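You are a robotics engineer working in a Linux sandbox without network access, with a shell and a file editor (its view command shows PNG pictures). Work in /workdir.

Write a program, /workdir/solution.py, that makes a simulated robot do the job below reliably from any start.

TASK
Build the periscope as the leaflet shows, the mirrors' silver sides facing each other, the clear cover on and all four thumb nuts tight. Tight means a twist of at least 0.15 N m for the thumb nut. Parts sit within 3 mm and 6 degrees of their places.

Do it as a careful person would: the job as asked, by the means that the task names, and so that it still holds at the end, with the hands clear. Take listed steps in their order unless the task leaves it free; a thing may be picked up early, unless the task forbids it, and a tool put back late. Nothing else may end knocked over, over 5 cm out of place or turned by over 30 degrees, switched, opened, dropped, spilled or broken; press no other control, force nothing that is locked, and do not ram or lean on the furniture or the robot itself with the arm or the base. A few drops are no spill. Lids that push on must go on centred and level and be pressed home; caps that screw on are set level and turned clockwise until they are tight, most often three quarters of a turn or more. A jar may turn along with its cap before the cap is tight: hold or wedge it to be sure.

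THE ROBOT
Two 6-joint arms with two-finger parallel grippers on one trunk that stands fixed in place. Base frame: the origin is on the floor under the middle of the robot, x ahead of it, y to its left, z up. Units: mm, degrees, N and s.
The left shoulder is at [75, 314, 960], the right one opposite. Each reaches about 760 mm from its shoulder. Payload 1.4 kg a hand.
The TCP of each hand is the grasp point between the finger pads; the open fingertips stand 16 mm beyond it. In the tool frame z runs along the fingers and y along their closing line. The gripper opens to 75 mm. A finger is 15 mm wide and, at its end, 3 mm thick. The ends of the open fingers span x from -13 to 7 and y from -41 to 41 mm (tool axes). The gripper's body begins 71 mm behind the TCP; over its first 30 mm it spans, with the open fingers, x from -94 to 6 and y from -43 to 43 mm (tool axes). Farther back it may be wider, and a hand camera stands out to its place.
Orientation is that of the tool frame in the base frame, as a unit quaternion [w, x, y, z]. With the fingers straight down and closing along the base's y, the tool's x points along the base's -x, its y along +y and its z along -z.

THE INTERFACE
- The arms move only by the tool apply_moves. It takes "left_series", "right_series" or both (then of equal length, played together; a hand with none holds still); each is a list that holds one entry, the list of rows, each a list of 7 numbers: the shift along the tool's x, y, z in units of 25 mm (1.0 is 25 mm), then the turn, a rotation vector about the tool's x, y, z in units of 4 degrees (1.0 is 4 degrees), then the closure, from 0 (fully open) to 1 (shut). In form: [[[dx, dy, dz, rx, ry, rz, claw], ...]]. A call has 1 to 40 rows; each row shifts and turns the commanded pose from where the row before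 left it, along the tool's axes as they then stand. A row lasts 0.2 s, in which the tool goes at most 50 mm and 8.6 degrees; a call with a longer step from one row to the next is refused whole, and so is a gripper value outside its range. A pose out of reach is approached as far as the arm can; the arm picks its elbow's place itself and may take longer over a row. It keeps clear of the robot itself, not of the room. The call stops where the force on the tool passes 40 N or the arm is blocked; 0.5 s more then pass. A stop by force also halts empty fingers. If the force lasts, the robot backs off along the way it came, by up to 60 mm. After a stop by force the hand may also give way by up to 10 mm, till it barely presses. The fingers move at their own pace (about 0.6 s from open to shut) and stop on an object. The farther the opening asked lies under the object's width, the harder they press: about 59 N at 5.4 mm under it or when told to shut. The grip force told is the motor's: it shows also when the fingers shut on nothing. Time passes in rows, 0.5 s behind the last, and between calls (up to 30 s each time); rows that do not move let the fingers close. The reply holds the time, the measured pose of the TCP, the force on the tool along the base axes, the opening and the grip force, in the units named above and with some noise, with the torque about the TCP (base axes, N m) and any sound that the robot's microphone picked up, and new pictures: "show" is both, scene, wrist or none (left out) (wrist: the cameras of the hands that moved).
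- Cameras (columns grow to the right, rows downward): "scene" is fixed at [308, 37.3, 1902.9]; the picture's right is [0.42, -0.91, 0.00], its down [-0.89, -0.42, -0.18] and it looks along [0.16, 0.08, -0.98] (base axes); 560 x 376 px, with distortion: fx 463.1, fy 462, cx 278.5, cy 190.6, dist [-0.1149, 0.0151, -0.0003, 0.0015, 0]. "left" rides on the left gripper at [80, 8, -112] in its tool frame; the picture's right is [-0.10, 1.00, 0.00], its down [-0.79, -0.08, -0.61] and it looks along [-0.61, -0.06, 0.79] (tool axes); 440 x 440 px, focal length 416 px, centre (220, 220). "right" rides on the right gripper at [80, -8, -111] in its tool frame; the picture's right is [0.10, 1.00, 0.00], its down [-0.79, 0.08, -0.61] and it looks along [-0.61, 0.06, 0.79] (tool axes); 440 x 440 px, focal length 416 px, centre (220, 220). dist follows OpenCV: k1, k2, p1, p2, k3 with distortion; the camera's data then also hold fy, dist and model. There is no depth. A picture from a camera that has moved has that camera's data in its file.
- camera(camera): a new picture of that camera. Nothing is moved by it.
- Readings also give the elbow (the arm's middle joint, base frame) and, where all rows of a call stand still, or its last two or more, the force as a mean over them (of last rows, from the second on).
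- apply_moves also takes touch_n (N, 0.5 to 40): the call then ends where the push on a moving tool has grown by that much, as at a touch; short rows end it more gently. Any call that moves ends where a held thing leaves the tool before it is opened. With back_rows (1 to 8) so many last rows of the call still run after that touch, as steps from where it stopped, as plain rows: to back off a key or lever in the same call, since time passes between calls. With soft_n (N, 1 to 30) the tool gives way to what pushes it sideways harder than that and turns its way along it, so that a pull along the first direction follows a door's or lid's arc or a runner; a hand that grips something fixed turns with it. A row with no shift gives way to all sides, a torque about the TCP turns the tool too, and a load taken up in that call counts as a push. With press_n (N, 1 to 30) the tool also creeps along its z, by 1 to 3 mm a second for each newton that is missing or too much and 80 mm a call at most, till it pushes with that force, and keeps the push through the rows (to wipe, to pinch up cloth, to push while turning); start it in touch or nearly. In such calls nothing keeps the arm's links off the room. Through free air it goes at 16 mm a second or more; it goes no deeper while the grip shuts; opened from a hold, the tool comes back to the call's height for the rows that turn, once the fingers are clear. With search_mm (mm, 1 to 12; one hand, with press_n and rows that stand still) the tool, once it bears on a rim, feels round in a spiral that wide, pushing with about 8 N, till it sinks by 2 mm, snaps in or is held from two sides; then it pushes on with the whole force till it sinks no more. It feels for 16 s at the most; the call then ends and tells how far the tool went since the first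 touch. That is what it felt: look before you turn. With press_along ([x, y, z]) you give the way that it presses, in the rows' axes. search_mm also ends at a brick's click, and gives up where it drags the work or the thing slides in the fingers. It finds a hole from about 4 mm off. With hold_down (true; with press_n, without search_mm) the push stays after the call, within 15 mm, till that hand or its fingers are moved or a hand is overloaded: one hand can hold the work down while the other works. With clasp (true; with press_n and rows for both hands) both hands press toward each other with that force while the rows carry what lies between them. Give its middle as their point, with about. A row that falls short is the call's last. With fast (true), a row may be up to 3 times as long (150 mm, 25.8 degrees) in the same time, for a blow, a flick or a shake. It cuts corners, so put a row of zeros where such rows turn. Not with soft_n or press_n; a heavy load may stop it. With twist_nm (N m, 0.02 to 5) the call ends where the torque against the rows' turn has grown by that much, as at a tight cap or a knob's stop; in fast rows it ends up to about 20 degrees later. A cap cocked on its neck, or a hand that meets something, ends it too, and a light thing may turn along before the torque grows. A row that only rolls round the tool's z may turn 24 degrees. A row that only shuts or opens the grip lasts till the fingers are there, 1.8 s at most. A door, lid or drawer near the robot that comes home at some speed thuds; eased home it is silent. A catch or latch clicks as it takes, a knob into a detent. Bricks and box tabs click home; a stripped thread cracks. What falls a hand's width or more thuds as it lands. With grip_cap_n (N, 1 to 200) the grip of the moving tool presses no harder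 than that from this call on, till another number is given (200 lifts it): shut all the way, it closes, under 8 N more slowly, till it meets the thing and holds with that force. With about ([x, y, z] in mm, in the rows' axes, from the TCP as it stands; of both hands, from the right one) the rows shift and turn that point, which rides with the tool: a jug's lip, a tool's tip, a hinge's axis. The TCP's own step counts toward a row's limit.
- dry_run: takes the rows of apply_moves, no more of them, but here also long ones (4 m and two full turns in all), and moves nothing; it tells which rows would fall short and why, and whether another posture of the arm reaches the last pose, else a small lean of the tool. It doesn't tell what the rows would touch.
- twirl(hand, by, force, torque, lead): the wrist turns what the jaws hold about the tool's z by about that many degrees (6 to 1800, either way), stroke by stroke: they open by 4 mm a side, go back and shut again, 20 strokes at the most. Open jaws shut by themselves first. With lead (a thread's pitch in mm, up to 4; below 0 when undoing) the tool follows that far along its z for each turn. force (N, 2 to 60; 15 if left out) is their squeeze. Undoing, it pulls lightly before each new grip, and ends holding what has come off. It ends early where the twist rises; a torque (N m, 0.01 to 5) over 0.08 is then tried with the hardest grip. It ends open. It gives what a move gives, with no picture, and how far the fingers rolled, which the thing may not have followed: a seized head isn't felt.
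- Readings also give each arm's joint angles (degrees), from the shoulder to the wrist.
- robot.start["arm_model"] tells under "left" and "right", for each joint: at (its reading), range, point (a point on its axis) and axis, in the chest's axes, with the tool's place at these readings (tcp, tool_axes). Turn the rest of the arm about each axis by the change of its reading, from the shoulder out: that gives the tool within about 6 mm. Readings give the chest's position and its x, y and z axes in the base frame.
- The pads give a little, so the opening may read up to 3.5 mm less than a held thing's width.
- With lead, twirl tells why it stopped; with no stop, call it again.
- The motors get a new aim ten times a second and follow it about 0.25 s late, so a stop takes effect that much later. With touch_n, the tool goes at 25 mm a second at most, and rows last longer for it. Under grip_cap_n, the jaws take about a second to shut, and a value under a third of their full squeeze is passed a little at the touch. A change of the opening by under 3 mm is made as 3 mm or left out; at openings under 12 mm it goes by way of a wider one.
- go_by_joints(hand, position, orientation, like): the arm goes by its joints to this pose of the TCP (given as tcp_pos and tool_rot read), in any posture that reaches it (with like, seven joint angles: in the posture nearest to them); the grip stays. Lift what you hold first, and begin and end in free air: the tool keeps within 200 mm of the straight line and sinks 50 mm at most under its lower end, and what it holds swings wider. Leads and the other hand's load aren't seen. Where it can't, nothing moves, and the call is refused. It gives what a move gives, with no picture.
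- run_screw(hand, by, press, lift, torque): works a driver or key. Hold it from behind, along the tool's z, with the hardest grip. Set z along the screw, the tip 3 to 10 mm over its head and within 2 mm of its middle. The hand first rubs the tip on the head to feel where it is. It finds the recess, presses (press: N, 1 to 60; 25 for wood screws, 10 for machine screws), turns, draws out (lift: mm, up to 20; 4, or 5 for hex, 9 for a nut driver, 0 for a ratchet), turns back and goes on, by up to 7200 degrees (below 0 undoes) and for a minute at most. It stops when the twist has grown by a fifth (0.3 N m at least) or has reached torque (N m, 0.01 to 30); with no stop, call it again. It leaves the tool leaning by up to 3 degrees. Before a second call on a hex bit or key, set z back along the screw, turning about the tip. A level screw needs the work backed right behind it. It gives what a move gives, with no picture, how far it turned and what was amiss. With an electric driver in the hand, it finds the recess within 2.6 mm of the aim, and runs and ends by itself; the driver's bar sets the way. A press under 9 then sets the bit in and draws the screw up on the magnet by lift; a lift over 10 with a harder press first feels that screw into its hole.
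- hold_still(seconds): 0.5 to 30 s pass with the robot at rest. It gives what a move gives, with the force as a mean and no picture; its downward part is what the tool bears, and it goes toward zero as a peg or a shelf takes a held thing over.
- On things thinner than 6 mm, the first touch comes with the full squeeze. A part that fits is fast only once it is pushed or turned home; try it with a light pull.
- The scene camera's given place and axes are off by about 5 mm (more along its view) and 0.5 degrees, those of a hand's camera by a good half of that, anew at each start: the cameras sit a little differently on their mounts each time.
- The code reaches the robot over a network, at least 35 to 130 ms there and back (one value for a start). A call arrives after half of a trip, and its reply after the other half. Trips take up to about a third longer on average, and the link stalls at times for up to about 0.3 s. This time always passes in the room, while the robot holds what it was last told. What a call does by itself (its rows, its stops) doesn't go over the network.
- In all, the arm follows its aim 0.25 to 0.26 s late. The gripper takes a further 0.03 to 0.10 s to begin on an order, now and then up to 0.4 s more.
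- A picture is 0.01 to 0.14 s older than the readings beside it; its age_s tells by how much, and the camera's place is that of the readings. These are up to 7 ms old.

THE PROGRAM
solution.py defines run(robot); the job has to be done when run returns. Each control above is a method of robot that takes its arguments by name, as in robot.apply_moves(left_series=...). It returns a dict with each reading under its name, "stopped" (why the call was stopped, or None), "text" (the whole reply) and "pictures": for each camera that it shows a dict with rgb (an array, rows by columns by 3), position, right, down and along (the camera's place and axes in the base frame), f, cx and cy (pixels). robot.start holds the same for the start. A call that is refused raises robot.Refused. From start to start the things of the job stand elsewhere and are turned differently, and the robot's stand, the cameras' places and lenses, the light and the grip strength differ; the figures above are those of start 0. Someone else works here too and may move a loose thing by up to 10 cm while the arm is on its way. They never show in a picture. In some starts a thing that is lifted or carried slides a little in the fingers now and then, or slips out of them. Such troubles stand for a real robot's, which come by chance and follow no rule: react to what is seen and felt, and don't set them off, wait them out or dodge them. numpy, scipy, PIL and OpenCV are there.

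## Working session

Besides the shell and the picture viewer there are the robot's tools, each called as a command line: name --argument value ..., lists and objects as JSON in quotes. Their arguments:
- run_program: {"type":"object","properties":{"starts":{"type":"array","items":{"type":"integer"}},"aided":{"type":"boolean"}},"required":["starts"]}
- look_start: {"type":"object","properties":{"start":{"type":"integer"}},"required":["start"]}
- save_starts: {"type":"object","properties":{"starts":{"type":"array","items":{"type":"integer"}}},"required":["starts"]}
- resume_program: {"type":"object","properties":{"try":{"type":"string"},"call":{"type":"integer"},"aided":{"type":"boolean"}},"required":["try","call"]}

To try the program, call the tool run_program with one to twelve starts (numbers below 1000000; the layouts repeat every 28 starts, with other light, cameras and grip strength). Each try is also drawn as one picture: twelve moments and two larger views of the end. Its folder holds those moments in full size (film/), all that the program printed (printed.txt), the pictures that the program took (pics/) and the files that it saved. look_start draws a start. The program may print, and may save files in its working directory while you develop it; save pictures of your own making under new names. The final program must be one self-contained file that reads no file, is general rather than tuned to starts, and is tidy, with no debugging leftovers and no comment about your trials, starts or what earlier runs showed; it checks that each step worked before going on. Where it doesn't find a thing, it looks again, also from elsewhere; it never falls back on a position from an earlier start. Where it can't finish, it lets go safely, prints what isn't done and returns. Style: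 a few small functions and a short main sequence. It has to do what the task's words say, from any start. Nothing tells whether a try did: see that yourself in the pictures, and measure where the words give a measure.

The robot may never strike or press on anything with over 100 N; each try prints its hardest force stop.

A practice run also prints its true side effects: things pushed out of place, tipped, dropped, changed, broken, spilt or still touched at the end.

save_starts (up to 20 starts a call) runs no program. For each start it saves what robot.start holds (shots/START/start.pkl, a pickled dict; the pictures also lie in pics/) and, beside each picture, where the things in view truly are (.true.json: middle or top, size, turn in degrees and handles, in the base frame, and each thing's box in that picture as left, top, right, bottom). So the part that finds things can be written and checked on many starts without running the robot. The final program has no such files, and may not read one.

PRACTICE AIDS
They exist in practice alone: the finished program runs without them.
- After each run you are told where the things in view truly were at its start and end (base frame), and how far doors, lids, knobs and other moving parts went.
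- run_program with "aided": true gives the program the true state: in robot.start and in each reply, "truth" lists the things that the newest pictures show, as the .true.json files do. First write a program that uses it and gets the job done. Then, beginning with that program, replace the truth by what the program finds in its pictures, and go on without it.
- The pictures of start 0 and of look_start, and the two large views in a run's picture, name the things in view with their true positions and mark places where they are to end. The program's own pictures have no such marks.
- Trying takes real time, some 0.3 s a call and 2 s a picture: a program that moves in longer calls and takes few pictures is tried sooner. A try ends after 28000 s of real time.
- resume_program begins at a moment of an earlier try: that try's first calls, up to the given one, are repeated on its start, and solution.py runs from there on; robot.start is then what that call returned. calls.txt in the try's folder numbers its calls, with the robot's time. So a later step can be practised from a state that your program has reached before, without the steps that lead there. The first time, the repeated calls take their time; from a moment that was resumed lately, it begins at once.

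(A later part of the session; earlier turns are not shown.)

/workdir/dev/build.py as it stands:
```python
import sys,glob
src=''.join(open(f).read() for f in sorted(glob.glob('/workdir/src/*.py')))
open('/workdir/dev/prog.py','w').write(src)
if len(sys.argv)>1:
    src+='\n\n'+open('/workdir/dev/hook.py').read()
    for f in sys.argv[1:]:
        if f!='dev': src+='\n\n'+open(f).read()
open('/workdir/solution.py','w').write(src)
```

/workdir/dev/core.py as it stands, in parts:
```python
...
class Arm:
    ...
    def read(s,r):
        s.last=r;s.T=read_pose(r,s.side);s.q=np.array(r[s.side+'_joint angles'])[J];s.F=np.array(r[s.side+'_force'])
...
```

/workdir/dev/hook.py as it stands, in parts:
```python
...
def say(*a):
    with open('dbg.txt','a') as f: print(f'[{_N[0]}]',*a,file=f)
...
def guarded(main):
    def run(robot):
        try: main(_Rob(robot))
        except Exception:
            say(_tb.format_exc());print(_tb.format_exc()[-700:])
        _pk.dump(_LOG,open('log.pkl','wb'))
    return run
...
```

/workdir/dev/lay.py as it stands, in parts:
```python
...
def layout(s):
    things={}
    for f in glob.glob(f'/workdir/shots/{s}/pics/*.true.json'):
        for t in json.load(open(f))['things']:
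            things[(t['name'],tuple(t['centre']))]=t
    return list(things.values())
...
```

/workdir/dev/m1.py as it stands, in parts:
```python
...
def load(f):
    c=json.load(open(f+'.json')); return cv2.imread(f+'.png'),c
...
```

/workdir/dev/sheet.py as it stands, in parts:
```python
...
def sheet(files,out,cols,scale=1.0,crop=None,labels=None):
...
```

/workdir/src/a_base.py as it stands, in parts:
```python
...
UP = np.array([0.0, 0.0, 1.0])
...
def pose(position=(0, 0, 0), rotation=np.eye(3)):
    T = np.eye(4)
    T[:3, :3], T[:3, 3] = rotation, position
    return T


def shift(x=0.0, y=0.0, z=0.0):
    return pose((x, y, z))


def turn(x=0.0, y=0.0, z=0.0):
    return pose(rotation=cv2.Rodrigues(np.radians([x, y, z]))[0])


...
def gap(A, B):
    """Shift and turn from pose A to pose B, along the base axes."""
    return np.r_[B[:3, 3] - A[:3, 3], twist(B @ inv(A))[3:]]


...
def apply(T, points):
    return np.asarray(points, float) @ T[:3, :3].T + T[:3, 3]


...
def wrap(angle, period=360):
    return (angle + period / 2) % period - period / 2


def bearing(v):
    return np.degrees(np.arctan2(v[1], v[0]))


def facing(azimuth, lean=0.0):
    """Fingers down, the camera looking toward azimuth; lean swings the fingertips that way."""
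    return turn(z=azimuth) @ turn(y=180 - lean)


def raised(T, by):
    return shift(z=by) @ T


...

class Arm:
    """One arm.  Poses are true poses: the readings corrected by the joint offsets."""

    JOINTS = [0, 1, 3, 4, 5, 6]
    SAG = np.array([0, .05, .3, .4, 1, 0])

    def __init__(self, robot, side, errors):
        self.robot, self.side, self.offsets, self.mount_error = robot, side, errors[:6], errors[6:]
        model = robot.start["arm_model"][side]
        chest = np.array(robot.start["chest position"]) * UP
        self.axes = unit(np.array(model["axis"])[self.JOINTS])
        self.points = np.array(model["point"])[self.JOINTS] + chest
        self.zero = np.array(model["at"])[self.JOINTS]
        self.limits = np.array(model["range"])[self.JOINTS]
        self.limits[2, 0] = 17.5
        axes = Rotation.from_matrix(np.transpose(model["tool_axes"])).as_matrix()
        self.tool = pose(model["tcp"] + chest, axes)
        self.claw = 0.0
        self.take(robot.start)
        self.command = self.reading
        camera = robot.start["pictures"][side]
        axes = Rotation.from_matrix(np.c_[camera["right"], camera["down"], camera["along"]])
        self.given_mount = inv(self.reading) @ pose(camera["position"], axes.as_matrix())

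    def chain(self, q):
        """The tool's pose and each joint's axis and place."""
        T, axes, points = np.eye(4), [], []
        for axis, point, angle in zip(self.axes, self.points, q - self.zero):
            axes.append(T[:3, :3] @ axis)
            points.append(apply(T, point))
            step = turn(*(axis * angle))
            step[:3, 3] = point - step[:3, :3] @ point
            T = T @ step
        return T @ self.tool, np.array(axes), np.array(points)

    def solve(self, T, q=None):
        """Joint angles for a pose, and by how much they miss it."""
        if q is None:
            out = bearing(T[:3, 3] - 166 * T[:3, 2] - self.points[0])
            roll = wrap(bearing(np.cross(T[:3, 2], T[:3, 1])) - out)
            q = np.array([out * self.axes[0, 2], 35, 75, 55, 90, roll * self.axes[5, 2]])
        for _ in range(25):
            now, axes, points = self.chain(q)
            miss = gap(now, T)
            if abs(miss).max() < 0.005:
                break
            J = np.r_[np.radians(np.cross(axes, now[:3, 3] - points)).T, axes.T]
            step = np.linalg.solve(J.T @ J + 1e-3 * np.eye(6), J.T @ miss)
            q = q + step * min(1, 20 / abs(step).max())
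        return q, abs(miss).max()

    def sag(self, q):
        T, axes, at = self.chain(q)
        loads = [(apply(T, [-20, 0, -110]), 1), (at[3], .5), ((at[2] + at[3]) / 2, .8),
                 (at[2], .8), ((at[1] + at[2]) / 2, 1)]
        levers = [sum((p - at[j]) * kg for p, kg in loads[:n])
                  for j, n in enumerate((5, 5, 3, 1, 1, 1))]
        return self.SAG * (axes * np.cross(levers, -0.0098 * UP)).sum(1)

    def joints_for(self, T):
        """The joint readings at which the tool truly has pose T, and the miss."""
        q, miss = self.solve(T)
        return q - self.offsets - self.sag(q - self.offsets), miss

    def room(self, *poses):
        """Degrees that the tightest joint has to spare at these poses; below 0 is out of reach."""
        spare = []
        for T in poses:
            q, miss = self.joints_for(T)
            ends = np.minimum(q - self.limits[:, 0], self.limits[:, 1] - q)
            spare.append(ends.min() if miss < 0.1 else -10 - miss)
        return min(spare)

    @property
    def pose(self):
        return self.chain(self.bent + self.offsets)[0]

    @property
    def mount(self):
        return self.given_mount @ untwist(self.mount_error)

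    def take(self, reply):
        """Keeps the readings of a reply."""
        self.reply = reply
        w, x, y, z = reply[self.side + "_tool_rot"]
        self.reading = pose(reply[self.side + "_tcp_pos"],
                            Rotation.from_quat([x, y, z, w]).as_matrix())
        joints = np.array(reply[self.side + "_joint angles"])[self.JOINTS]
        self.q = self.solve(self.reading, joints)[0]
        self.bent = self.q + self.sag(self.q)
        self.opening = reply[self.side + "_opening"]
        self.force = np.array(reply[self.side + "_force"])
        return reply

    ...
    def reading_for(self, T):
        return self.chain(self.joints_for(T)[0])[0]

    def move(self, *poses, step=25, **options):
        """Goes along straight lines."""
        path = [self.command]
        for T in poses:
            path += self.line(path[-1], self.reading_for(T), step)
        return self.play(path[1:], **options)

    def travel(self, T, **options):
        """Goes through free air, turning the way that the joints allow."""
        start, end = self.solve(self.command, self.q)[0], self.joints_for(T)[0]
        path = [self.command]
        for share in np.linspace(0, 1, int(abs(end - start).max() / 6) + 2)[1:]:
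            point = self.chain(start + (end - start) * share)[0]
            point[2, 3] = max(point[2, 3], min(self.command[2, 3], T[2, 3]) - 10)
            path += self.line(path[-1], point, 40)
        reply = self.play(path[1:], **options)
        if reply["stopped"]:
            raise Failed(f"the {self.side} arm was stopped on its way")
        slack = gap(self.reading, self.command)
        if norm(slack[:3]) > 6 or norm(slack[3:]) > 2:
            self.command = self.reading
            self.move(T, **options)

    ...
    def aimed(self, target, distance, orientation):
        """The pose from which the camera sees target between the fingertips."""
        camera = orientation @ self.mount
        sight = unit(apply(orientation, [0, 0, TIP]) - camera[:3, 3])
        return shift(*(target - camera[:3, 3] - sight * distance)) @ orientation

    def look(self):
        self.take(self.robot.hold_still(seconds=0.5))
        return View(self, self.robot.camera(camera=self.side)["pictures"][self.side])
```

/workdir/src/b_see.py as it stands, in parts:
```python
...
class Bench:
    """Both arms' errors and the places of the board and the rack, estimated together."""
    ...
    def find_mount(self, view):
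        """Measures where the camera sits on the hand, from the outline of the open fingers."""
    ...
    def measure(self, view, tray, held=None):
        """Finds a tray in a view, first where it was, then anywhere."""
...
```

View /workdir/v/a.png

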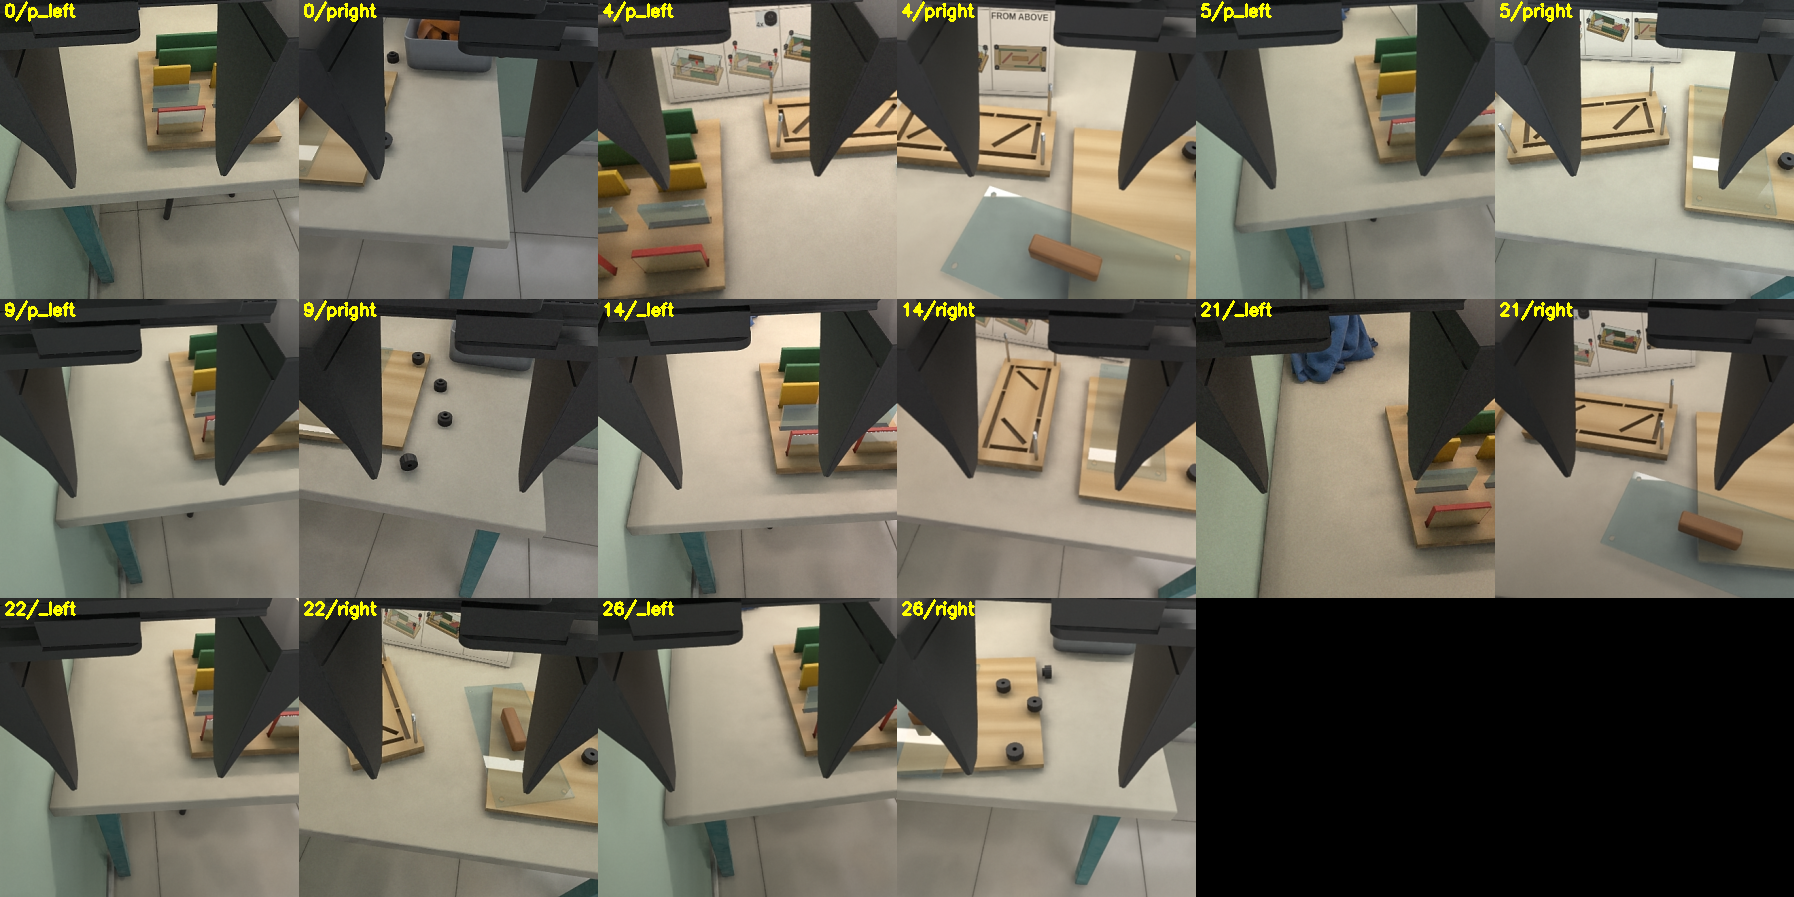

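```bash
cd /workdir && python - <<'E'
s=open('src/a_base.py').read()
a=s.index('class Arm:');b=s.index('    @property\n    def pose')
new='''class Arm:
    """One arm.  Poses are true poses: the readings corrected by the joint offsets."""

    # From the shoulder out: each joint's place in the link before it, and its axis.
    LINKS = [((0, 0, 0), 2), ((20, 0, 0), 1), ((0, 0, 264), 1), ((-60, 0, 245), 1),
             ((0, 0, 74), 0), ((0, 0, 0), 2)]
    TOOL = np.array([44, 0, 166.3])
    SAG = np.array([0, .05, .3, .4, 1, 0])

    def __init__(self, robot, side, errors):
        self.robot, self.side, self.offsets, self.mount_error = robot, side, errors[:6], errors[6:]
        self.root = np.r_[robot.start["arm_model"][side]["point"][0][:2],
                          robot.start["chest position"][2]]
        self.claw = 0.0
        self.take(robot.start)
        self.command = self.reading
        camera = robot.start["pictures"][side]
        axes = Rotation.from_matrix(np.c_[camera["right"], camera["down"], camera["along"]])
        self.given_mount = inv(self.reading) @ pose(camera["position"], axes.as_matrix())

    def chain(self, q):
        """The tool's pose and each joint's axis and place."""
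        T, axes, points = pose(self.root), [], []
        for (place, k), angle in zip(self.LINKS, q):
            T = T @ pose(place, turn(*np.eye(3)[k] * angle)[:3, :3])
            axes.append(T[:3, k])
            points.append(T[:3, 3])
        return T @ pose(self.TOOL), np.array(axes), np.array(points)

    def solve(self, T):
        """The joint angles for a pose, and the degrees that the tightest joint has to spare."""
        wrist = apply(T, -self.TOOL) - self.root
        out = bearing(wrist)
        axes = (turn(z=-out) @ T)[:3, :3]
        pitch = wrap(bearing(axes[::-2, 2]) - 150) + 150
        ahead = norm(wrist[:2]) - 20 - 74 * np.sin(np.radians(pitch))
        above = wrist[2] - 74 * np.cos(np.radians(pitch))
        span, upper, fore = np.hypot(ahead, above), 264, np.hypot(60, 245)
        bend = np.arccos(np.clip((span ** 2 - upper ** 2 - fore ** 2) / (2 * upper * fore), -1, 1))
        shoulder = bearing([above, ahead]) - bearing([upper + fore * np.cos(bend),
                                                      fore * np.sin(bend)])
        elbow = np.degrees(bend) + bearing([245, 60])
        q = np.array([out, shoulder, elbow, pitch - shoulder - elbow,
                      -np.degrees(np.arcsin(axes[1, 2])), bearing(axes[1, 1::-1])])
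        return q, min((515.5 - span) / 2, 150 - elbow, 88 - abs(q[3]), 70 - abs(q[4]),
                      118 - abs(q[5]))

    def sag(self, q):
        T, axes, at = self.chain(q)
        loads = [(apply(T, [-20, 0, -110]), 1), (at[3], .5), ((at[2] + at[3]) / 2, .8),
                 (at[2], .8), ((at[1] + at[2]) / 2, 1)]
        levers = [sum((p - at[j]) * kg for p, kg in loads[:n])
                  for j, n in enumerate((5, 5, 3, 1, 1, 1))]
        return self.SAG * (axes * np.cross(levers, -0.0098 * UP)).sum(1)

    def joints_for(self, T):
        """The joint readings at which the tool truly has pose T."""
        q = self.solve(T)[0] - self.offsets
        return q - self.sag(q)

    def room(self, *poses):
        """What the tightest joint has to spare at these poses; below 0 is out of reach."""
        spare = []
        for T in poses:
            q, room = self.solve(T)
            q -= self.offsets
            spare.append(min(room, 88 - abs(q[3]), 118 - abs(q[5]), q[2] - 17.5))
        return min(spare)

'''
s=s[:a]+new+s[b:]
s=s.replace('''        joints = np.array(reply[self.side + "_joint angles"])[self.JOINTS]
        self.q = self.solve(self.reading, joints)[0]
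''','''        self.q = self.solve(self.reading)[0]
''')
s=s.replace("self.chain(self.joints_for(T)[0])[0]","self.chain(self.joints_for(T))[0]")
s=s.replace("self.solve(self.command, self.q)[0], self.joints_for(T)[0]","self.solve(self.command)[0], self.joints_for(T)")
open('src/a_base.py','w').write(s)
E
python dev/build.py dev/e1.py; python - <<'E'
import sys,pickle,time;sys.path.insert(0,'/workdir/dev')
from prog import *
np.set_printoptions(precision=2,suppress=True,linewidth=200)
class R: pass
L=pickle.load(open('/workdir/runs/006_start12/log.pkl','rb'))
r=R();r.start=L[0][2]
for side in('left','right'):
  a=Arm(r,side,np.zeros(12));E=[];F=[]
  for n,k,rep in L[1:]:
    if 'left_tcp_pos' not in rep: continue
    a.take(rep);j=np.array(rep[side+'_joint angles'])[[0,1,3,4,5,6]]-[0,0,0,0,90,0]
    if side=='left': j*=[-1,1,1,1,-1,-1]
    E.append(a.q-j);F.append(gap(a.chain(a.q)[0],a.reading))
  print(np.abs(E).max(0),np.std(E,0),np.abs(F).max(0))
t=time.time()
for i in range(1000): a.room(a.reading)
print(time.time()-t)
E
```

```text
[0.09 0.3  0.58 0.42 0.13 0.15] [0.04 0.07 0.11 0.09 0.05 0.06] [0. 0. 0. 0. 0. 0.]
[0.1  0.11 0.1  0.11 0.12 0.11] [0.03 0.03 0.03 0.03 0.04 0.06] [0. 0. 0. 0. 0. 0.]
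0.032288551330566406
```

```bash
cd /workdir && cat > dev/e2.py <<'E'
def main(robot):
    b=Bench(robot)
    b.right.travel(shift(280,-380,980)@facing(0))
    for arm,views in((b.left,[(300,300,0),(330,130,-20),(330,260,-55),(280,380,None)]),(b.right,[(330,-130,20),(330,-260,55),(300,-260,0),(330,-400,-10),(420,-380,0)])):
        ok=False
        for x,y,az in views:
            arm.travel(shift(x,y,990)@facing(az or 0))
            if az is None: continue
            v=arm.look()
            if not ok: ok=b.find_mount(v);say('mount',ok,_LAST[3:],arm.mount_error)
            for t in(b.board,b.rack)[:2 if arm is b.left else 1]:
                if arm is b.left or az>0: b.measure(v,t)
        say('offsets',arm.offsets)
    sys.path.insert(0,'/workdir/dev');import lay
    L=lay.layout(int(os.getcwd().split('start')[-1])%28);R=b.right
    for t in lay.get(L,'periscope cover')+lay.get(L,'nut'):
        p=np.array(t['centre']);out=bearing(p-R.root)
        for d,az in((230,out+40),(175,out)):
            for lean in(0,10,20,30,40):
                T=R.aimed(p,d,facing(az,lean))
                if R.room(T)>1: break
            R.travel(T);R.look();say('look',t['name'],p,t['tilt'],d,lean)
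        R.move(raised(T,50))
import sys,os
run=guarded(main)
E
python dev/build.py dev/e2.py
```

```text
(no output)
```

run_program --starts '[0,1,4,8,9,10,16,18,19,21,25,26]'

```text
start 0: the program ran to its end; ended at 77 s after 61 calls; force stops 0; side effects: none; picture: runs/007_start0/film.png
truly, at the start (base frame, mm): grooved periscope board middle [558.0, 157.0, 782.0], turned -163.0 degrees; long wall middle [653.0, 388.0, 776.0], turned -90.0 degrees; long wall middle [601.0, 388.0, 776.0], turned -90.0 degrees; end wall middle [549.0, 440.0, 776.0], turned -90.0 degrees; end wall middle [549.0, 336.0, 776.0], turned -90.0 degrees; window pane middle [497.0, 440.0, 776.0], turned -90.0 degrees; window pane middle [497.0, 336.0, 776.0], turned -90.0 degrees; red-backed mirror middle [445.0, 440.0, 776.0], turned -90.0 degrees; red-backed mirror middle [445.0, 336.0, 776.0], turned -90.0 degrees; periscope cover middle [550.0, -156.0, 768.0], turned 0.0 degrees; thumb nut middle [575.0, -285.0, 761.0], turned -111.0 degrees; thumb nut middle [743.0, -276.0, 749.0], turned -9.0 degrees; thumb nut middle [496.0, -309.0, 751.0], turned 102.0 degrees; thumb nut middle [646.0, -262.0, 761.0], turned -90.0 degrees; wall rack middle [549.0, 388.0, 748.0], turned -90.0 degrees; cover board middle [550.0, -192.0, 746.0], turned -90.0 degrees
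truly, at the end (base frame, mm): grooved periscope board middle [558.0, 157.0, 782.0], turned -163.0 degrees; long wall middle [653.0, 388.0, 776.0], turned -90.0 degrees; long wall middle [601.0, 388.0, 776.0], turned -90.0 degrees; end wall middle [549.0, 440.0, 776.0], turned -90.0 degrees; end wall middle [549.0, 336.0, 776.0], turned -90.0 degrees; window pane middle [497.0, 440.0, 776.0], turned -90.0 degrees; window pane middle [497.0, 336.0, 776.0], turned -90.0 degrees; red-backed mirror middle [445.0, 440.0, 776.0], turned -90.0 degrees; red-backed mirror middle [445.0, 336.0, 776.0], turned -90.0 degrees; periscope cover middle [550.0, -156.0, 768.0], turned 0.0 degrees; thumb nut middle [573.0, -288.0, 761.0], turned -107.0 degrees; thumb nut middle [743.0, -276.0, 749.0], turned -9.0 degrees; thumb nut middle [496.0, -309.0, 751.0], turned 102.0 degrees; thumb nut middle [646.0, -262.0, 761.0], turned -90.0 degrees; cover board middle [550.0, -192.0, 746.0], turned -90.0 degrees; polishing cloth middle [843.0, -435.0, 773.0], its own corners [[831.0, -322.0, 745.0], [884.0, -411.0, 745.0], [910.0, -502.0, 706.0], [756.0, -415.0, 749.0]], 18% lying open

start 1: the program ran to its end; ended at 76 s after 61 calls; force stops 0; side effects: none; picture: runs/007_start1/film.png
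truly, at the start (base frame, mm): grooved periscope board middle [552.0, 76.0, 782.0], turned -56.0 degrees; long wall middle [603.0, 338.0, 776.0], turned -90.0 degrees; long wall middle [551.0, 338.0, 776.0], turned -90.0 degrees; end wall middle [499.0, 390.0, 776.0], turned -90.0 degrees; end wall middle [499.0, 286.0, 776.0], turned -90.0 degrees; window pane middle [447.0, 390.0, 776.0], turned -90.0 degrees; window pane middle [447.0, 286.0, 776.0], turned -90.0 degrees; red-backed mirror middle [395.0, 390.0, 776.0], turned -90.0 degrees; red-backed mirror middle [395.0, 286.0, 776.0], turned -90.0 degrees; periscope cover middle [500.0, -206.0, 768.0], turned 0.0 degrees; thumb nut middle [482.0, -382.0, 749.0], turned -111.0 degrees; thumb nut middle [395.0, -380.0, 753.0], turned 0.0 degrees; thumb nut middle [531.0, -394.0, 749.0], turned -143.0 degrees; thumb nut middle [610.0, -366.0, 753.0], turned 2.0 degrees; cover board middle [500.0, -242.0, 746.0], turned -90.0 degrees; wall rack middle [499.0, 338.0, 748.0], turned -90.0 degrees
truly, at the end (base frame, mm): grooved periscope board middle [552.0, 76.0, 782.0], turned -56.0 degrees; long wall middle [603.0, 338.0, 776.0], turned -90.0 degrees; long wall middle [551.0, 338.0, 776.0], turned -90.0 degrees; end wall middle [499.0, 390.0, 776.0], turned -90.0 degrees; end wall middle [499.0, 286.0, 776.0], turned -90.0 degrees; window pane middle [447.0, 390.0, 776.0], turned -90.0 degrees; window pane middle [447.0, 286.0, 776.0], turned -90.0 degrees; red-backed mirror middle [395.0, 390.0, 776.0], turned -90.0 degrees; red-backed mirror middle [395.0, 286.0, 776.0], turned -90.0 degrees; periscope cover middle [500.0, -206.0, 768.0], turned 0.0 degrees; thumb nut middle [482.0, -382.0, 749.0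], turned -111.0 degrees; thumb nut middle [395.0, -380.0, 753.0], turned 0.0 degrees; thumb nut middle [531.0, -394.0, 749.0], turned -143.0 degrees; thumb nut middle [610.0, -366.0, 753.0], turned 2.0 degrees; cover board middle [500.0, -242.0, 746.0], turned -90.0 degrees; polishing cloth middle [779.0, -486.0, 773.0], its own corners [[763.0, -372.0, 745.0], [818.0, -460.0, 745.0], [853.0, -552.0, 708.0], [693.0, -469.0, 750.0]], 18% lying open

start 4: the program ran to its end; ended at 79 s after 61 calls; force stops 0; side effects: none; picture: runs/007_start4/film.png
truly, at the start (base frame, mm): grooved periscope board middle [504.0, -125.0, 782.0], turned 89.0 degrees; long wall middle [503.0, 188.0, 776.0], turned -90.0 degrees; long wall middle [451.0, 188.0, 776.0], turned -90.0 degrees; end wall middle [399.0, 240.0, 776.0], turned -90.0 degrees; end wall middle [399.0, 136.0, 776.0], turned -90.0 degrees; window pane middle [347.0, 240.0, 776.0], turned -90.0 degrees; window pane middle [347.0, 136.0, 776.0], turned -90.0 degrees; red-backed mirror middle [295.0, 240.0, 776.0], turned -90.0 degrees; red-backed mirror middle [295.0, 136.0, 776.0], turned -90.0 degrees; periscope cover middle [321.0, -280.0, 767.0], turned 73.0 degrees; thumb nut middle [352.0, -491.0, 761.0], turned 42.0 degrees; thumb nut middle [402.0, -491.0, 761.0], turned 38.0 degrees; thumb nut middle [455.0, -471.0, 761.0], turned 88.0 degrees; thumb nut middle [496.0, -462.0, 761.0], turned -90.0 degrees; cover board middle [400.0, -392.0, 746.0], turned -90.0 degrees; wall rack middle [399.0, 188.0, 748.0], turned -90.0 degrees
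truly, at the end (base frame, mm): grooved periscope board middle [504.0, -125.0, 782.0], turned 89.0 degrees; long wall middle [503.0, 188.0, 776.0], turned -90.0 degrees; long wall middle [451.0, 188.0, 776.0], turned -90.0 degrees; end wall middle [399.0, 240.0, 776.0], turned -90.0 degrees; end wall middle [399.0, 136.0, 776.0], turned -90.0 degrees; window pane middle [347.0, 240.0, 776.0], turned -90.0 degrees; window pane middle [347.0, 136.0, 776.0], turned -90.0 degrees; red-backed mirror middle [295.0, 240.0, 776.0], turned -90.0 degrees; red-backed mirror middle [295.0, 136.0, 776.0], turned -90.0 degrees; periscope cover middle [321.0, -280.0, 767.0], turned 73.0 degrees; thumb nut middle [352.0, -491.0, 761.0], turned 42.0 degrees; thumb nut middle [402.0, -491.0, 761.0], turned 38.0 degrees; thumb nut middle [455.0, -471.0, 761.0], turned 88.0 degrees; thumb nut middle [496.0, -462.0, 761.0], turned -90.0 degrees; cover board middle [400.0, -392.0, 746.0], turned -90.0 degrees; rag tub middle [699.0, -599.0, 775.0], turned -90.0 degrees

start 8: the program ran to its end; ended at 81 s after 61 calls; force stops 0; side effects: none; picture: runs/007_start8/film.png
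truly, at the start (base frame, mm): grooved periscope board middle [537.0, 22.0, 782.0], turned -97.0 degrees; long wall middle [653.0, 288.0, 776.0], turned -90.0 degrees; long wall middle [601.0, 288.0, 776.0], turned -90.0 degrees; end wall middle [549.0, 340.0, 776.0], turned -90.0 degrees; end wall middle [549.0, 236.0, 776.0], turned -90.0 degrees; window pane middle [497.0, 340.0, 776.0], turned -90.0 degrees; window pane middle [497.0, 236.0, 776.0], turned -90.0 degrees; red-backed mirror middle [445.0, 340.0, 776.0], turned -90.0 degrees; red-backed mirror middle [445.0, 236.0, 776.0], turned -90.0 degrees; periscope cover middle [550.0, -256.0, 768.0], turned 0.0 degrees; thumb nut middle [404.0, -364.0, 752.0], turned 102.0 degrees; thumb nut middle [491.0, -411.0, 752.0], turned 42.0 degrees; thumb nut middle [543.0, -349.0, 761.0], turned -132.0 degrees; thumb nut middle [609.0, -376.0, 761.0], turned -108.0 degrees; cover board middle [550.0, -292.0, 746.0], turned -90.0 degrees; wall rack middle [549.0, 288.0, 748.0], turned -90.0 degrees
truly, at the end (base frame, mm): grooved periscope board middle [537.0, 22.0, 782.0], turned -97.0 degrees; long wall middle [653.0, 288.0, 776.0], turned -90.0 degrees; long wall middle [601.0, 288.0, 776.0], turned -90.0 degrees; end wall middle [549.0, 340.0, 776.0], turned -90.0 degrees; end wall middle [549.0, 236.0, 776.0], turned -90.0 degrees; window pane middle [497.0, 340.0, 776.0], turned -90.0 degrees; window pane middle [497.0, 236.0, 776.0], turned -90.0 degrees; red-backed mirror middle [445.0, 340.0, 776.0], turned -90.0 degrees; red-backed mirror middle [445.0, 236.0, 776.0], turned -90.0 degrees; periscope cover middle [550.0, -256.0, 768.0], turned 0.0 degrees; thumb nut middle [404.0, -364.0, 752.0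], turned 102.0 degrees; thumb nut middle [491.0, -411.0, 752.0], turned 42.0 degrees; thumb nut middle [543.0, -349.0, 761.0], turned -132.0 degrees; thumb nut middle [609.0, -376.0, 761.0], turned -108.0 degrees; cover board middle [550.0, -292.0, 746.0], turned -90.0 degrees; polishing cloth middle [829.0, -536.0, 773.0], its own corners [[813.0, -422.0, 745.0], [868.0, -510.0, 745.0], [902.0, -603.0, 708.0], [743.0, -519.0, 750.0]], 18% lying open

start 9: the program ran to its end; ended at 81 s after 61 calls; force stops 0; side effects: none; picture: runs/007_start9/film.png
truly, at the start (base frame, mm): grooved periscope board middle [590.0, 11.0, 782.0], turned -118.0 degrees; long wall middle [653.0, 288.0, 776.0], turned -90.0 degrees; long wall middle [601.0, 288.0, 776.0], turned -90.0 degrees; end wall middle [549.0, 340.0, 776.0], turned -90.0 degrees; end wall middle [549.0, 236.0, 776.0], turned -90.0 degrees; window pane middle [497.0, 340.0, 776.0], turned -90.0 degrees; window pane middle [497.0, 236.0, 776.0], turned -90.0 degrees; red-backed mirror middle [445.0, 340.0, 776.0], turned -90.0 degrees; red-backed mirror middle [445.0, 236.0, 776.0], turned -90.0 degrees; periscope cover middle [574.0, -235.0, 768.0], turned 2.0 degrees; thumb nut middle [420.0, -397.0, 753.0], turned 116.0 degrees; thumb nut middle [617.0, -410.0, 749.0], turned -72.0 degrees; thumb nut middle [526.0, -435.0, 749.0], turned 28.0 degrees; thumb nut middle [675.0, -353.0, 761.0], turned 20.0 degrees; wall rack middle [549.0, 288.0, 748.0], turned -90.0 degrees; cover board middle [576.0, -271.0, 746.0], turned -88.0 degrees
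truly, at the end (base frame, mm): grooved periscope board middle [590.0, 11.0, 782.0], turned -118.0 degrees; long wall middle [653.0, 288.0, 776.0], turned -90.0 degrees; long wall middle [601.0, 288.0, 776.0], turned -90.0 degrees; end wall middle [549.0, 340.0, 776.0], turned -90.0 degrees; end wall middle [549.0, 236.0, 776.0], turned -90.0 degrees; window pane middle [497.0, 340.0, 776.0], turned -90.0 degrees; window pane middle [497.0, 236.0, 776.0], turned -90.0 degrees; red-backed mirror middle [445.0, 340.0, 776.0], turned -90.0 degrees; red-backed mirror middle [445.0, 236.0, 776.0], turned -90.0 degrees; periscope cover middle [574.0, -235.0, 768.0], turned 2.0 degrees; thumb nut middle [420.0, -397.0, 753.0], turned 116.0 degrees; thumb nut middle [617.0, -410.0, 749.0], turned -72.0 degrees; thumb nut middle [506.0, -519.0, 749.0], turned 30.0 degrees; thumb nut middle [675.0, -353.0, 761.0], turned 20.0 degrees; cover board middle [576.0, -271.0, 746.0], turned -88.0 degrees; rag tub middle [849.0, -499.0, 775.0], turned -90.0 degrees

start 10: the program ran to its end; ended at 77 s after 61 calls; force stops 0; side effects: none; picture: runs/007_start10/film.png
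truly, at the start (base frame, mm): grooved periscope board middle [582.0, -55.0, 782.0], turned 4.0 degrees; long wall middle [651.0, 290.0, 776.0], turned -90.0 degrees; long wall middle [599.0, 290.0, 776.0], turned -90.0 degrees; end wall middle [547.0, 341.0, 776.0], turned -90.0 degrees; end wall middle [548.0, 237.0, 776.0], turned -90.0 degrees; window pane middle [495.0, 341.0, 776.0], turned -90.0 degrees; window pane middle [496.0, 237.0, 776.0], turned -90.0 degrees; red-backed mirror middle [443.0, 341.0, 776.0], turned -90.0 degrees; red-backed mirror middle [444.0, 237.0, 776.0], turned -90.0 degrees; periscope cover middle [513.0, -233.0, 768.0], turned -5.0 degrees; thumb nut middle [458.0, -384.0, 761.0], turned -60.0 degrees; thumb nut middle [520.0, -394.0, 761.0], turned 163.0 degrees; thumb nut middle [566.0, -350.0, 761.0], turned -9.0 degrees; thumb nut middle [402.0, -340.0, 752.0], turned -61.0 degrees; cover board middle [551.0, -302.0, 746.0], turned -93.0 degrees; wall rack middle [547.0, 289.0, 748.0], turned -90.0 degrees
truly, at the end (base frame, mm): grooved periscope board middle [582.0, -55.0, 782.0], turned 4.0 degrees; long wall middle [651.0, 290.0, 776.0], turned -90.0 degrees; long wall middle [599.0, 290.0, 776.0], turned -90.0 degrees; end wall middle [547.0, 341.0, 776.0], turned -90.0 degrees; end wall middle [548.0, 237.0, 776.0], turned -90.0 degrees; window pane middle [495.0, 341.0, 776.0], turned -90.0 degrees; window pane middle [496.0, 237.0, 776.0], turned -90.0 degrees; red-backed mirror middle [443.0, 341.0, 776.0], turned -90.0 degrees; red-backed mirror middle [444.0, 237.0, 776.0], turned -90.0 degrees; periscope cover middle [513.0, -233.0, 768.0], turned -5.0 degrees; thumb nut middle [458.0, -384.0, 761.0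], turned -60.0 degrees; thumb nut middle [520.0, -394.0, 761.0], turned 163.0 degrees; thumb nut middle [566.0, -350.0, 761.0], turned -9.0 degrees; thumb nut middle [402.0, -340.0, 752.0], turned -61.0 degrees; cover board middle [551.0, -302.0, 746.0], turned -93.0 degrees; wall rack middle [547.0, 289.0, 748.0], turned -90.0 degrees

start 16: the program ran to its end; ended at 79 s after 61 calls; force stops 0; side effects: none; picture: runs/007_start16/film.png
truly, at the start (base frame, mm): grooved periscope board middle [578.0, 37.0, 782.0], turned -167.0 degrees; long wall middle [653.0, 288.0, 776.0], turned -90.0 degrees; long wall middle [601.0, 288.0, 776.0], turned -90.0 degrees; end wall middle [549.0, 340.0, 776.0], turned -90.0 degrees; end wall middle [549.0, 236.0, 776.0], turned -90.0 degrees; window pane middle [497.0, 340.0, 776.0], turned -90.0 degrees; window pane middle [497.0, 236.0, 776.0], turned -90.0 degrees; red-backed mirror middle [445.0, 340.0, 776.0], turned -90.0 degrees; red-backed mirror middle [445.0, 236.0, 776.0], turned -90.0 degrees; periscope cover middle [488.0, -277.0, 768.0], turned -175.0 degrees; thumb nut middle [567.0, -378.0, 761.0], turned 98.0 degrees; thumb nut middle [516.0, -392.0, 761.0], turned 93.0 degrees; thumb nut middle [396.0, -429.0, 753.0], turned 96.0 degrees; thumb nut middle [637.0, -359.0, 761.0], turned 144.0 degrees; cover board middle [546.0, -300.0, 746.0], turned -84.0 degrees; wall rack middle [549.0, 288.0, 748.0], turned -90.0 degrees
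truly, at the end (base frame, mm): grooved periscope board middle [578.0, 37.0, 782.0], turned -167.0 degrees; long wall middle [653.0, 288.0, 776.0], turned -90.0 degrees; long wall middle [601.0, 288.0, 776.0], turned -90.0 degrees; end wall middle [549.0, 340.0, 776.0], turned -90.0 degrees; end wall middle [549.0, 236.0, 776.0], turned -90.0 degrees; window pane middle [497.0, 340.0, 776.0], turned -90.0 degrees; window pane middle [497.0, 236.0, 776.0], turned -90.0 degrees; red-backed mirror middle [445.0, 340.0, 776.0], turned -90.0 degrees; red-backed mirror middle [445.0, 236.0, 776.0], turned -90.0 degrees; periscope cover middle [488.0, -277.0, 768.0], turned -175.0 degrees; thumb nut middle [567.0, -378.0, 761.0], turned 98.0 degrees; thumb nut middle [516.0, -392.0, 761.0], turned 93.0 degrees; thumb nut middle [637.0, -359.0, 761.0], turned 144.0 degrees; cover board middle [546.0, -300.0, 746.0], turned -84.0 degrees; rag tub middle [849.0, -499.0, 775.0], turned -90.0 degrees; polishing cloth middle [829.0, -536.0, 773.0], its own corners [[813.0, -422.0, 745.0], [868.0, -510.0, 745.0], [902.0, -603.0, 708.0], [743.0, -519.0, 750.0]], 18% lying open

start 18: the program ran to its end; ended at 78 s after 61 calls; force stops 0; side effects: none; picture: runs/007_start18/film.png
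truly, at the start (base frame, mm): grooved periscope board middle [492.0, 107.0, 782.0], turned 158.0 degrees; long wall middle [603.0, 338.0, 776.0], turned -90.0 degrees; long wall middle [551.0, 338.0, 776.0], turned -90.0 degrees; end wall middle [499.0, 390.0, 776.0], turned -90.0 degrees; end wall middle [499.0, 286.0, 776.0], turned -90.0 degrees; window pane middle [447.0, 390.0, 776.0], turned -90.0 degrees; window pane middle [447.0, 286.0, 776.0], turned -90.0 degrees; red-backed mirror middle [395.0, 390.0, 776.0], turned -90.0 degrees; red-backed mirror middle [395.0, 286.0, 776.0], turned -90.0 degrees; periscope cover middle [517.0, -183.0, 768.0], turned -24.0 degrees; thumb nut middle [339.0, -320.0, 753.0], turned 93.0 degrees; thumb nut middle [564.0, -381.0, 753.0], turned -177.0 degrees; thumb nut middle [432.0, -350.0, 761.0], turned -34.0 degrees; thumb nut middle [504.0, -366.0, 752.0], turned -110.0 degrees; cover board middle [494.0, -250.0, 746.0], turned -88.0 degrees; wall rack middle [499.0, 338.0, 748.0], turned -90.0 degrees
truly, at the end (base frame, mm): grooved periscope board middle [492.0, 107.0, 782.0], turned 158.0 degrees; long wall middle [603.0, 338.0, 776.0], turned -90.0 degrees; long wall middle [551.0, 338.0, 776.0], turned -90.0 degrees; end wall middle [499.0, 390.0, 776.0], turned -90.0 degrees; end wall middle [499.0, 286.0, 776.0], turned -90.0 degrees; window pane middle [447.0, 390.0, 776.0], turned -90.0 degrees; window pane middle [447.0, 286.0, 776.0], turned -90.0 degrees; red-backed mirror middle [395.0, 390.0, 776.0], turned -90.0 degrees; red-backed mirror middle [395.0, 286.0, 776.0], turned -90.0 degrees; periscope cover middle [517.0, -183.0, 768.0], turned -24.0 degrees; thumb nut middle [339.0, -320.0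, 753.0], turned 93.0 degrees; thumb nut middle [564.0, -381.0, 753.0], turned -177.0 degrees; thumb nut middle [432.0, -350.0, 761.0], turned -34.0 degrees; thumb nut middle [504.0, -366.0, 752.0], turned -110.0 degrees; cover board middle [494.0, -250.0, 746.0], turned -88.0 degrees; polishing cloth middle [779.0, -486.0, 773.0], its own corners [[763.0, -372.0, 745.0], [818.0, -460.0, 745.0], [853.0, -552.0, 708.0], [693.0, -469.0, 750.0]], 18% lying open

start 19: the program ran to its end; ended at 76 s after 61 calls; force stops 0; side effects: none; picture: runs/007_start19/film.png
truly, at the start (base frame, mm): grooved periscope board middle [580.0, 3.0, 782.0], turned 44.0 degrees; long wall middle [653.0, 288.0, 776.0], turned -90.0 degrees; long wall middle [601.0, 288.0, 776.0], turned -90.0 degrees; end wall middle [549.0, 340.0, 776.0], turned -90.0 degrees; end wall middle [549.0, 236.0, 776.0], turned -90.0 degrees; window pane middle [497.0, 340.0, 776.0], turned -90.0 degrees; window pane middle [497.0, 236.0, 776.0], turned -90.0 degrees; red-backed mirror middle [445.0, 340.0, 776.0], turned -90.0 degrees; red-backed mirror middle [445.0, 236.0, 776.0], turned -90.0 degrees; periscope cover middle [550.0, -256.0, 768.0], turned 0.0 degrees; thumb nut middle [635.0, -354.0, 761.0], turned 1.0 degrees; thumb nut middle [509.0, -368.0, 761.0], turned 127.0 degrees; thumb nut middle [562.0, -422.0, 753.0], turned 3.0 degrees; thumb nut middle [635.0, -415.0, 753.0], turned 179.0 degrees; cover board middle [550.0, -292.0, 746.0], turned -90.0 degrees; wall rack middle [549.0, 288.0, 748.0], turned -90.0 degrees
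truly, at the end (base frame, mm): grooved periscope board middle [580.0, 3.0, 782.0], turned 44.0 degrees; long wall middle [653.0, 288.0, 776.0], turned -90.0 degrees; long wall middle [601.0, 288.0, 776.0], turned -90.0 degrees; end wall middle [549.0, 340.0, 776.0], turned -90.0 degrees; end wall middle [549.0, 236.0, 776.0], turned -90.0 degrees; window pane middle [497.0, 340.0, 776.0], turned -90.0 degrees; window pane middle [497.0, 236.0, 776.0], turned -90.0 degrees; red-backed mirror middle [445.0, 340.0, 776.0], turned -90.0 degrees; red-backed mirror middle [445.0, 236.0, 776.0], turned -90.0 degrees; periscope cover middle [550.0, -256.0, 768.0], turned 0.0 degrees; thumb nut middle [635.0, -354.0, 761.0], turned 1.0 degrees; thumb nut middle [509.0, -368.0, 761.0], turned 127.0 degrees; thumb nut middle [562.0, -422.0, 753.0], turned 3.0 degrees; thumb nut middle [635.0, -415.0, 753.0], turned 179.0 degrees; cover board middle [550.0, -292.0, 746.0], turned -90.0 degrees; polishing cloth middle [829.0, -536.0, 773.0], its own corners [[813.0, -422.0, 745.0], [868.0, -510.0, 745.0], [902.0, -603.0, 708.0], [743.0, -519.0, 750.0]], 18% lying open

start 21: the program ran to its end; ended at 75 s after 61 calls; force stops 0; side effects: none; picture: runs/007_start21/film.png
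truly, at the start (base frame, mm): grooved periscope board middle [550.0, -65.0, 782.0], turned 84.0 degrees; long wall middle [553.0, 238.0, 776.0], turned -90.0 degrees; long wall middle [501.0, 238.0, 776.0], turned -90.0 degrees; end wall middle [449.0, 290.0, 776.0], turned -90.0 degrees; end wall middle [449.0, 186.0, 776.0], turned -90.0 degrees; window pane middle [397.0, 290.0, 776.0], turned -90.0 degrees; window pane middle [397.0, 186.0, 776.0], turned -90.0 degrees; red-backed mirror middle [345.0, 290.0, 776.0], turned -90.0 degrees; red-backed mirror middle [345.0, 186.0, 776.0], turned -90.0 degrees; periscope cover middle [348.0, -249.0, 768.0], turned -105.0 degrees; thumb nut middle [472.0, -461.0, 749.0], turned 84.0 degrees; thumb nut middle [347.0, -438.0, 761.0], turned -46.0 degrees; thumb nut middle [560.0, -470.0, 749.0], turned 166.0 degrees; thumb nut middle [526.0, -417.0, 761.0], turned -177.0 degrees; cover board middle [450.0, -342.0, 746.0], turned -90.0 degrees; wall rack middle [449.0, 238.0, 748.0], turned -90.0 degrees
truly, at the end (base frame, mm): grooved periscope board middle [550.0, -65.0, 782.0], turned 84.0 degrees; long wall middle [553.0, 238.0, 776.0], turned -90.0 degrees; long wall middle [501.0, 238.0, 776.0], turned -90.0 degrees; end wall middle [449.0, 290.0, 776.0], turned -90.0 degrees; end wall middle [449.0, 186.0, 776.0], turned -90.0 degrees; window pane middle [397.0, 290.0, 776.0], turned -90.0 degrees; window pane middle [397.0, 186.0, 776.0], turned -90.0 degrees; red-backed mirror middle [345.0, 290.0, 776.0], turned -90.0 degrees; red-backed mirror middle [345.0, 186.0, 776.0], turned -90.0 degrees; periscope cover middle [348.0, -249.0, 768.0], turned -105.0 degrees; thumb nut middle [472.0, -461.0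, 749.0], turned 84.0 degrees; thumb nut middle [394.0, -404.0, 761.0], turned -50.0 degrees; thumb nut middle [560.0, -470.0, 749.0], turned 166.0 degrees; thumb nut middle [526.0, -417.0, 761.0], turned -177.0 degrees; cover board middle [450.0, -342.0, 746.0], turned -90.0 degrees; polishing cloth middle [729.0, -586.0, 773.0], its own corners [[713.0, -472.0, 745.0], [768.0, -560.0, 745.0], [802.0, -653.0, 708.0], [643.0, -569.0, 750.0]], 18% lying open

start 25: the program ran to its end; ended at 77 s after 61 calls; force stops 0; side effects: none; picture: runs/007_start25/film.png
truly, at the start (base frame, mm): grooved periscope board middle [492.0, 59.0, 782.0], turned -63.0 degrees; long wall middle [603.0, 338.0, 776.0], turned -90.0 degrees; long wall middle [551.0, 338.0, 776.0], turned -90.0 degrees; end wall middle [499.0, 390.0, 776.0], turned -90.0 degrees; end wall middle [499.0, 286.0, 776.0], turned -90.0 degrees; window pane middle [447.0, 390.0, 776.0], turned -90.0 degrees; window pane middle [447.0, 286.0, 776.0], turned -90.0 degrees; red-backed mirror middle [395.0, 390.0, 776.0], turned -90.0 degrees; red-backed mirror middle [395.0, 286.0, 776.0], turned -90.0 degrees; periscope cover middle [500.0, -206.0, 768.0], turned 0.0 degrees; thumb nut middle [582.0, -324.0, 761.0], turned 105.0 degrees; thumb nut middle [517.0, -343.0, 761.0], turned 162.0 degrees; thumb nut middle [469.0, -359.0, 752.0], turned -84.0 degrees; thumb nut middle [655.0, -319.0, 753.0], turned -127.0 degrees; wall rack middle [499.0, 338.0, 748.0], turned -90.0 degrees; cover board middle [500.0, -242.0, 746.0], turned -90.0 degrees
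truly, at the end (base frame, mm): grooved periscope board middle [492.0, 59.0, 782.0], turned -63.0 degrees; long wall middle [603.0, 338.0, 776.0], turned -90.0 degrees; long wall middle [551.0, 338.0, 776.0], turned -90.0 degrees; end wall middle [499.0, 390.0, 776.0], turned -90.0 degrees; end wall middle [499.0, 286.0, 776.0], turned -90.0 degrees; window pane middle [447.0, 390.0, 776.0], turned -90.0 degrees; window pane middle [447.0, 286.0, 776.0], turned -90.0 degrees; red-backed mirror middle [395.0, 390.0, 776.0], turned -90.0 degrees; red-backed mirror middle [395.0, 286.0, 776.0], turned -90.0 degrees; periscope cover middle [500.0, -206.0, 768.0], turned 0.0 degrees; thumb nut middle [582.0, -324.0, 761.0], turned 105.0 degrees; thumb nut middle [517.0, -343.0, 761.0], turned 162.0 degrees; thumb nut middle [469.0, -359.0, 752.0], turned -84.0 degrees; thumb nut middle [655.0, -319.0, 753.0], turned -127.0 degrees; cover board middle [500.0, -242.0, 746.0], turned -90.0 degrees; rag tub middle [799.0, -449.0, 775.0], turned -90.0 degrees

start 26: the program ran to its end; ended at 77 s after 61 calls; force stops 0; side effects: none; picture: runs/007_start26/film.png
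truly, at the start (base frame, mm): grooved periscope board middle [563.0, -25.0, 782.0], turned 53.0 degrees; long wall middle [653.0, 238.0, 776.0], turned -90.0 degrees; long wall middle [601.0, 238.0, 776.0], turned -90.0 degrees; end wall middle [549.0, 290.0, 776.0], turned -90.0 degrees; end wall middle [549.0, 186.0, 776.0], turned -90.0 degrees; window pane middle [497.0, 290.0, 776.0], turned -90.0 degrees; window pane middle [497.0, 186.0, 776.0], turned -90.0 degrees; red-backed mirror middle [445.0, 290.0, 776.0], turned -90.0 degrees; red-backed mirror middle [445.0, 186.0, 776.0], turned -90.0 degrees; periscope cover middle [496.0, -265.0, 768.0], turned 1.0 degrees; thumb nut middle [414.0, -424.0, 761.0], turned -146.0 degrees; thumb nut middle [517.0, -442.0, 761.0], turned -176.0 degrees; thumb nut middle [560.0, -382.0, 761.0], turned 89.0 degrees; thumb nut middle [622.0, -454.0, 753.0], turned 7.0 degrees; cover board middle [523.0, -343.0, 746.0], turned -82.0 degrees; wall rack middle [549.0, 238.0, 748.0], turned -90.0 degrees
truly, at the end (base frame, mm): grooved periscope board middle [563.0, -25.0, 782.0], turned 53.0 degrees; long wall middle [653.0, 238.0, 776.0], turned -90.0 degrees; long wall middle [601.0, 238.0, 776.0], turned -90.0 degrees; end wall middle [549.0, 290.0, 776.0], turned -90.0 degrees; end wall middle [549.0, 186.0, 776.0], turned -90.0 degrees; window pane middle [497.0, 290.0, 776.0], turned -90.0 degrees; window pane middle [497.0, 186.0, 776.0], turned -90.0 degrees; red-backed mirror middle [445.0, 290.0, 776.0], turned -90.0 degrees; red-backed mirror middle [445.0, 186.0, 776.0], turned -90.0 degrees; periscope cover middle [496.0, -265.0, 768.0], turned 1.0 degrees; thumb nut middle [414.0, -424.0, 761.0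], turned -146.0 degrees; thumb nut middle [517.0, -442.0, 761.0], turned -176.0 degrees; thumb nut middle [560.0, -382.0, 761.0], turned 89.0 degrees; thumb nut middle [622.0, -454.0, 753.0], turned 7.0 degrees; cover board middle [523.0, -343.0, 746.0], turned -82.0 degrees; polishing cloth middle [829.0, -586.0, 773.0], its own corners [[813.0, -472.0, 745.0], [868.0, -560.0, 745.0], [902.0, -653.0, 708.0], [743.0, -569.0, 750.0]], 18% lying open
```

```bash
cd /workdir && cat > dev/logs.py <<'E'
import pickle,sys,numpy as np,cv2
sys.path.insert(0,'/workdir/dev')
def load(run): return pickle.load(open(f'/workdir/runs/{run}/log.pkl','rb'))
def pics(L): return [(i,s,p,L[i-1][2]) for i,(n,k,r) in enumerate(L) if n=='camera' for s,p in r['pictures'].items()]
def up(p): return np.ascontiguousarray(p['rgb'][::-1,::-1,::-1])
E
python - <<'E'
import sys;sys.path.insert(0,'/workdir/dev')
from logs import *;from sheet import sheet
ims=[];lab=[]
for s in (0,1,8,9,18,19,25):
    P=pics(load(f'007_start{s}'))
    for i,_,p,_ in P[-7::2]:
        ims.append(up(p)[190:370,130:310]);lab.append(f'{s}:{i}')
sheet(ims,'/workdir/v/a.png',8,1.25,labels=lab)
E
cat runs/007_start0/dbg.txt | cut -c1-170
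```

```text
[4] mount True [102, 118] [-0.77 -1.54  1.83 -0.1   0.07 -0.03]
[4] measure l board True [255, 369] [561.11 154.3   16.89] d [561.11 154.3   16.89] local [-0.03  0.02 -0.06  0.    0.01  0.  ]
[4] measure l rack True [40, 247] [552.66 386.04  -0.37] d [552.66 386.04  -0.37] local [-0.09  0.04 -0.18  0.01  0.02  0.  ]
[7] measure l board True [282, 300] [563.98 156.14  17.28] d [3.35 1.72 0.38] local [-0.25 -0.17 -0.11 -0.1   0.05  0.06]
[7] measure l rack False [16, 246] [554.61 387.61  -0.05] d [0. 0. 0.] local 
[10] measure l board True [263, 291] [564.12 156.43  17.35] d [0.15 0.29 0.07] local [-0.62 -0.38 -0.42 -0.08  0.13  0.02]
[10] measure l rack False [14, 339] [554.68 388.09   0.  ] d [0. 0. 0.] local 
[11] offsets [ 0.   -0.39 -1.23 -1.35  0.08 -0.36]
[14] mount True [115, 120] [ 0.55  1.38 -3.14 -0.14  0.03 -0.04]
[14] measure r board True [96, 159] [565.31 161.12  17.85] d [1.18 4.69 0.5 ] local [ 0.07 -0.13 -0.19 -0.04 -0.01 -0.01]
[17] measure r board False [54, 589] [565.31 161.12  17.85] d [0. 0. 0.] local 
[26] offsets [-0.72 -1.48 -0.43  0.48 -1.42 -1.19]
[29] look periscope cover [ 550. -156.  768.] 0 230 0
[32] look periscope cover [ 550. -156.  768.] 0 175 10
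[36] look thumb nut [ 575. -285.  761.] 0 230 10
[39] look thumb nut [ 575. -285.  761.] 0 175 10
[43] look thumb nut [ 743. -276.  749.] 180 230 40
[46] look thumb nut [ 743. -276.  749.] 180 175 40
[50] look thumb nut [ 496. -309.  751.] 26 230 0
[53] look thumb nut [ 496. -309.  751.] 26 175 0
[57] look thumb nut [ 646. -262.  761.] 0 230 20
[60] look thumb nut [ 646. -262.  761.] 0 175 20
```

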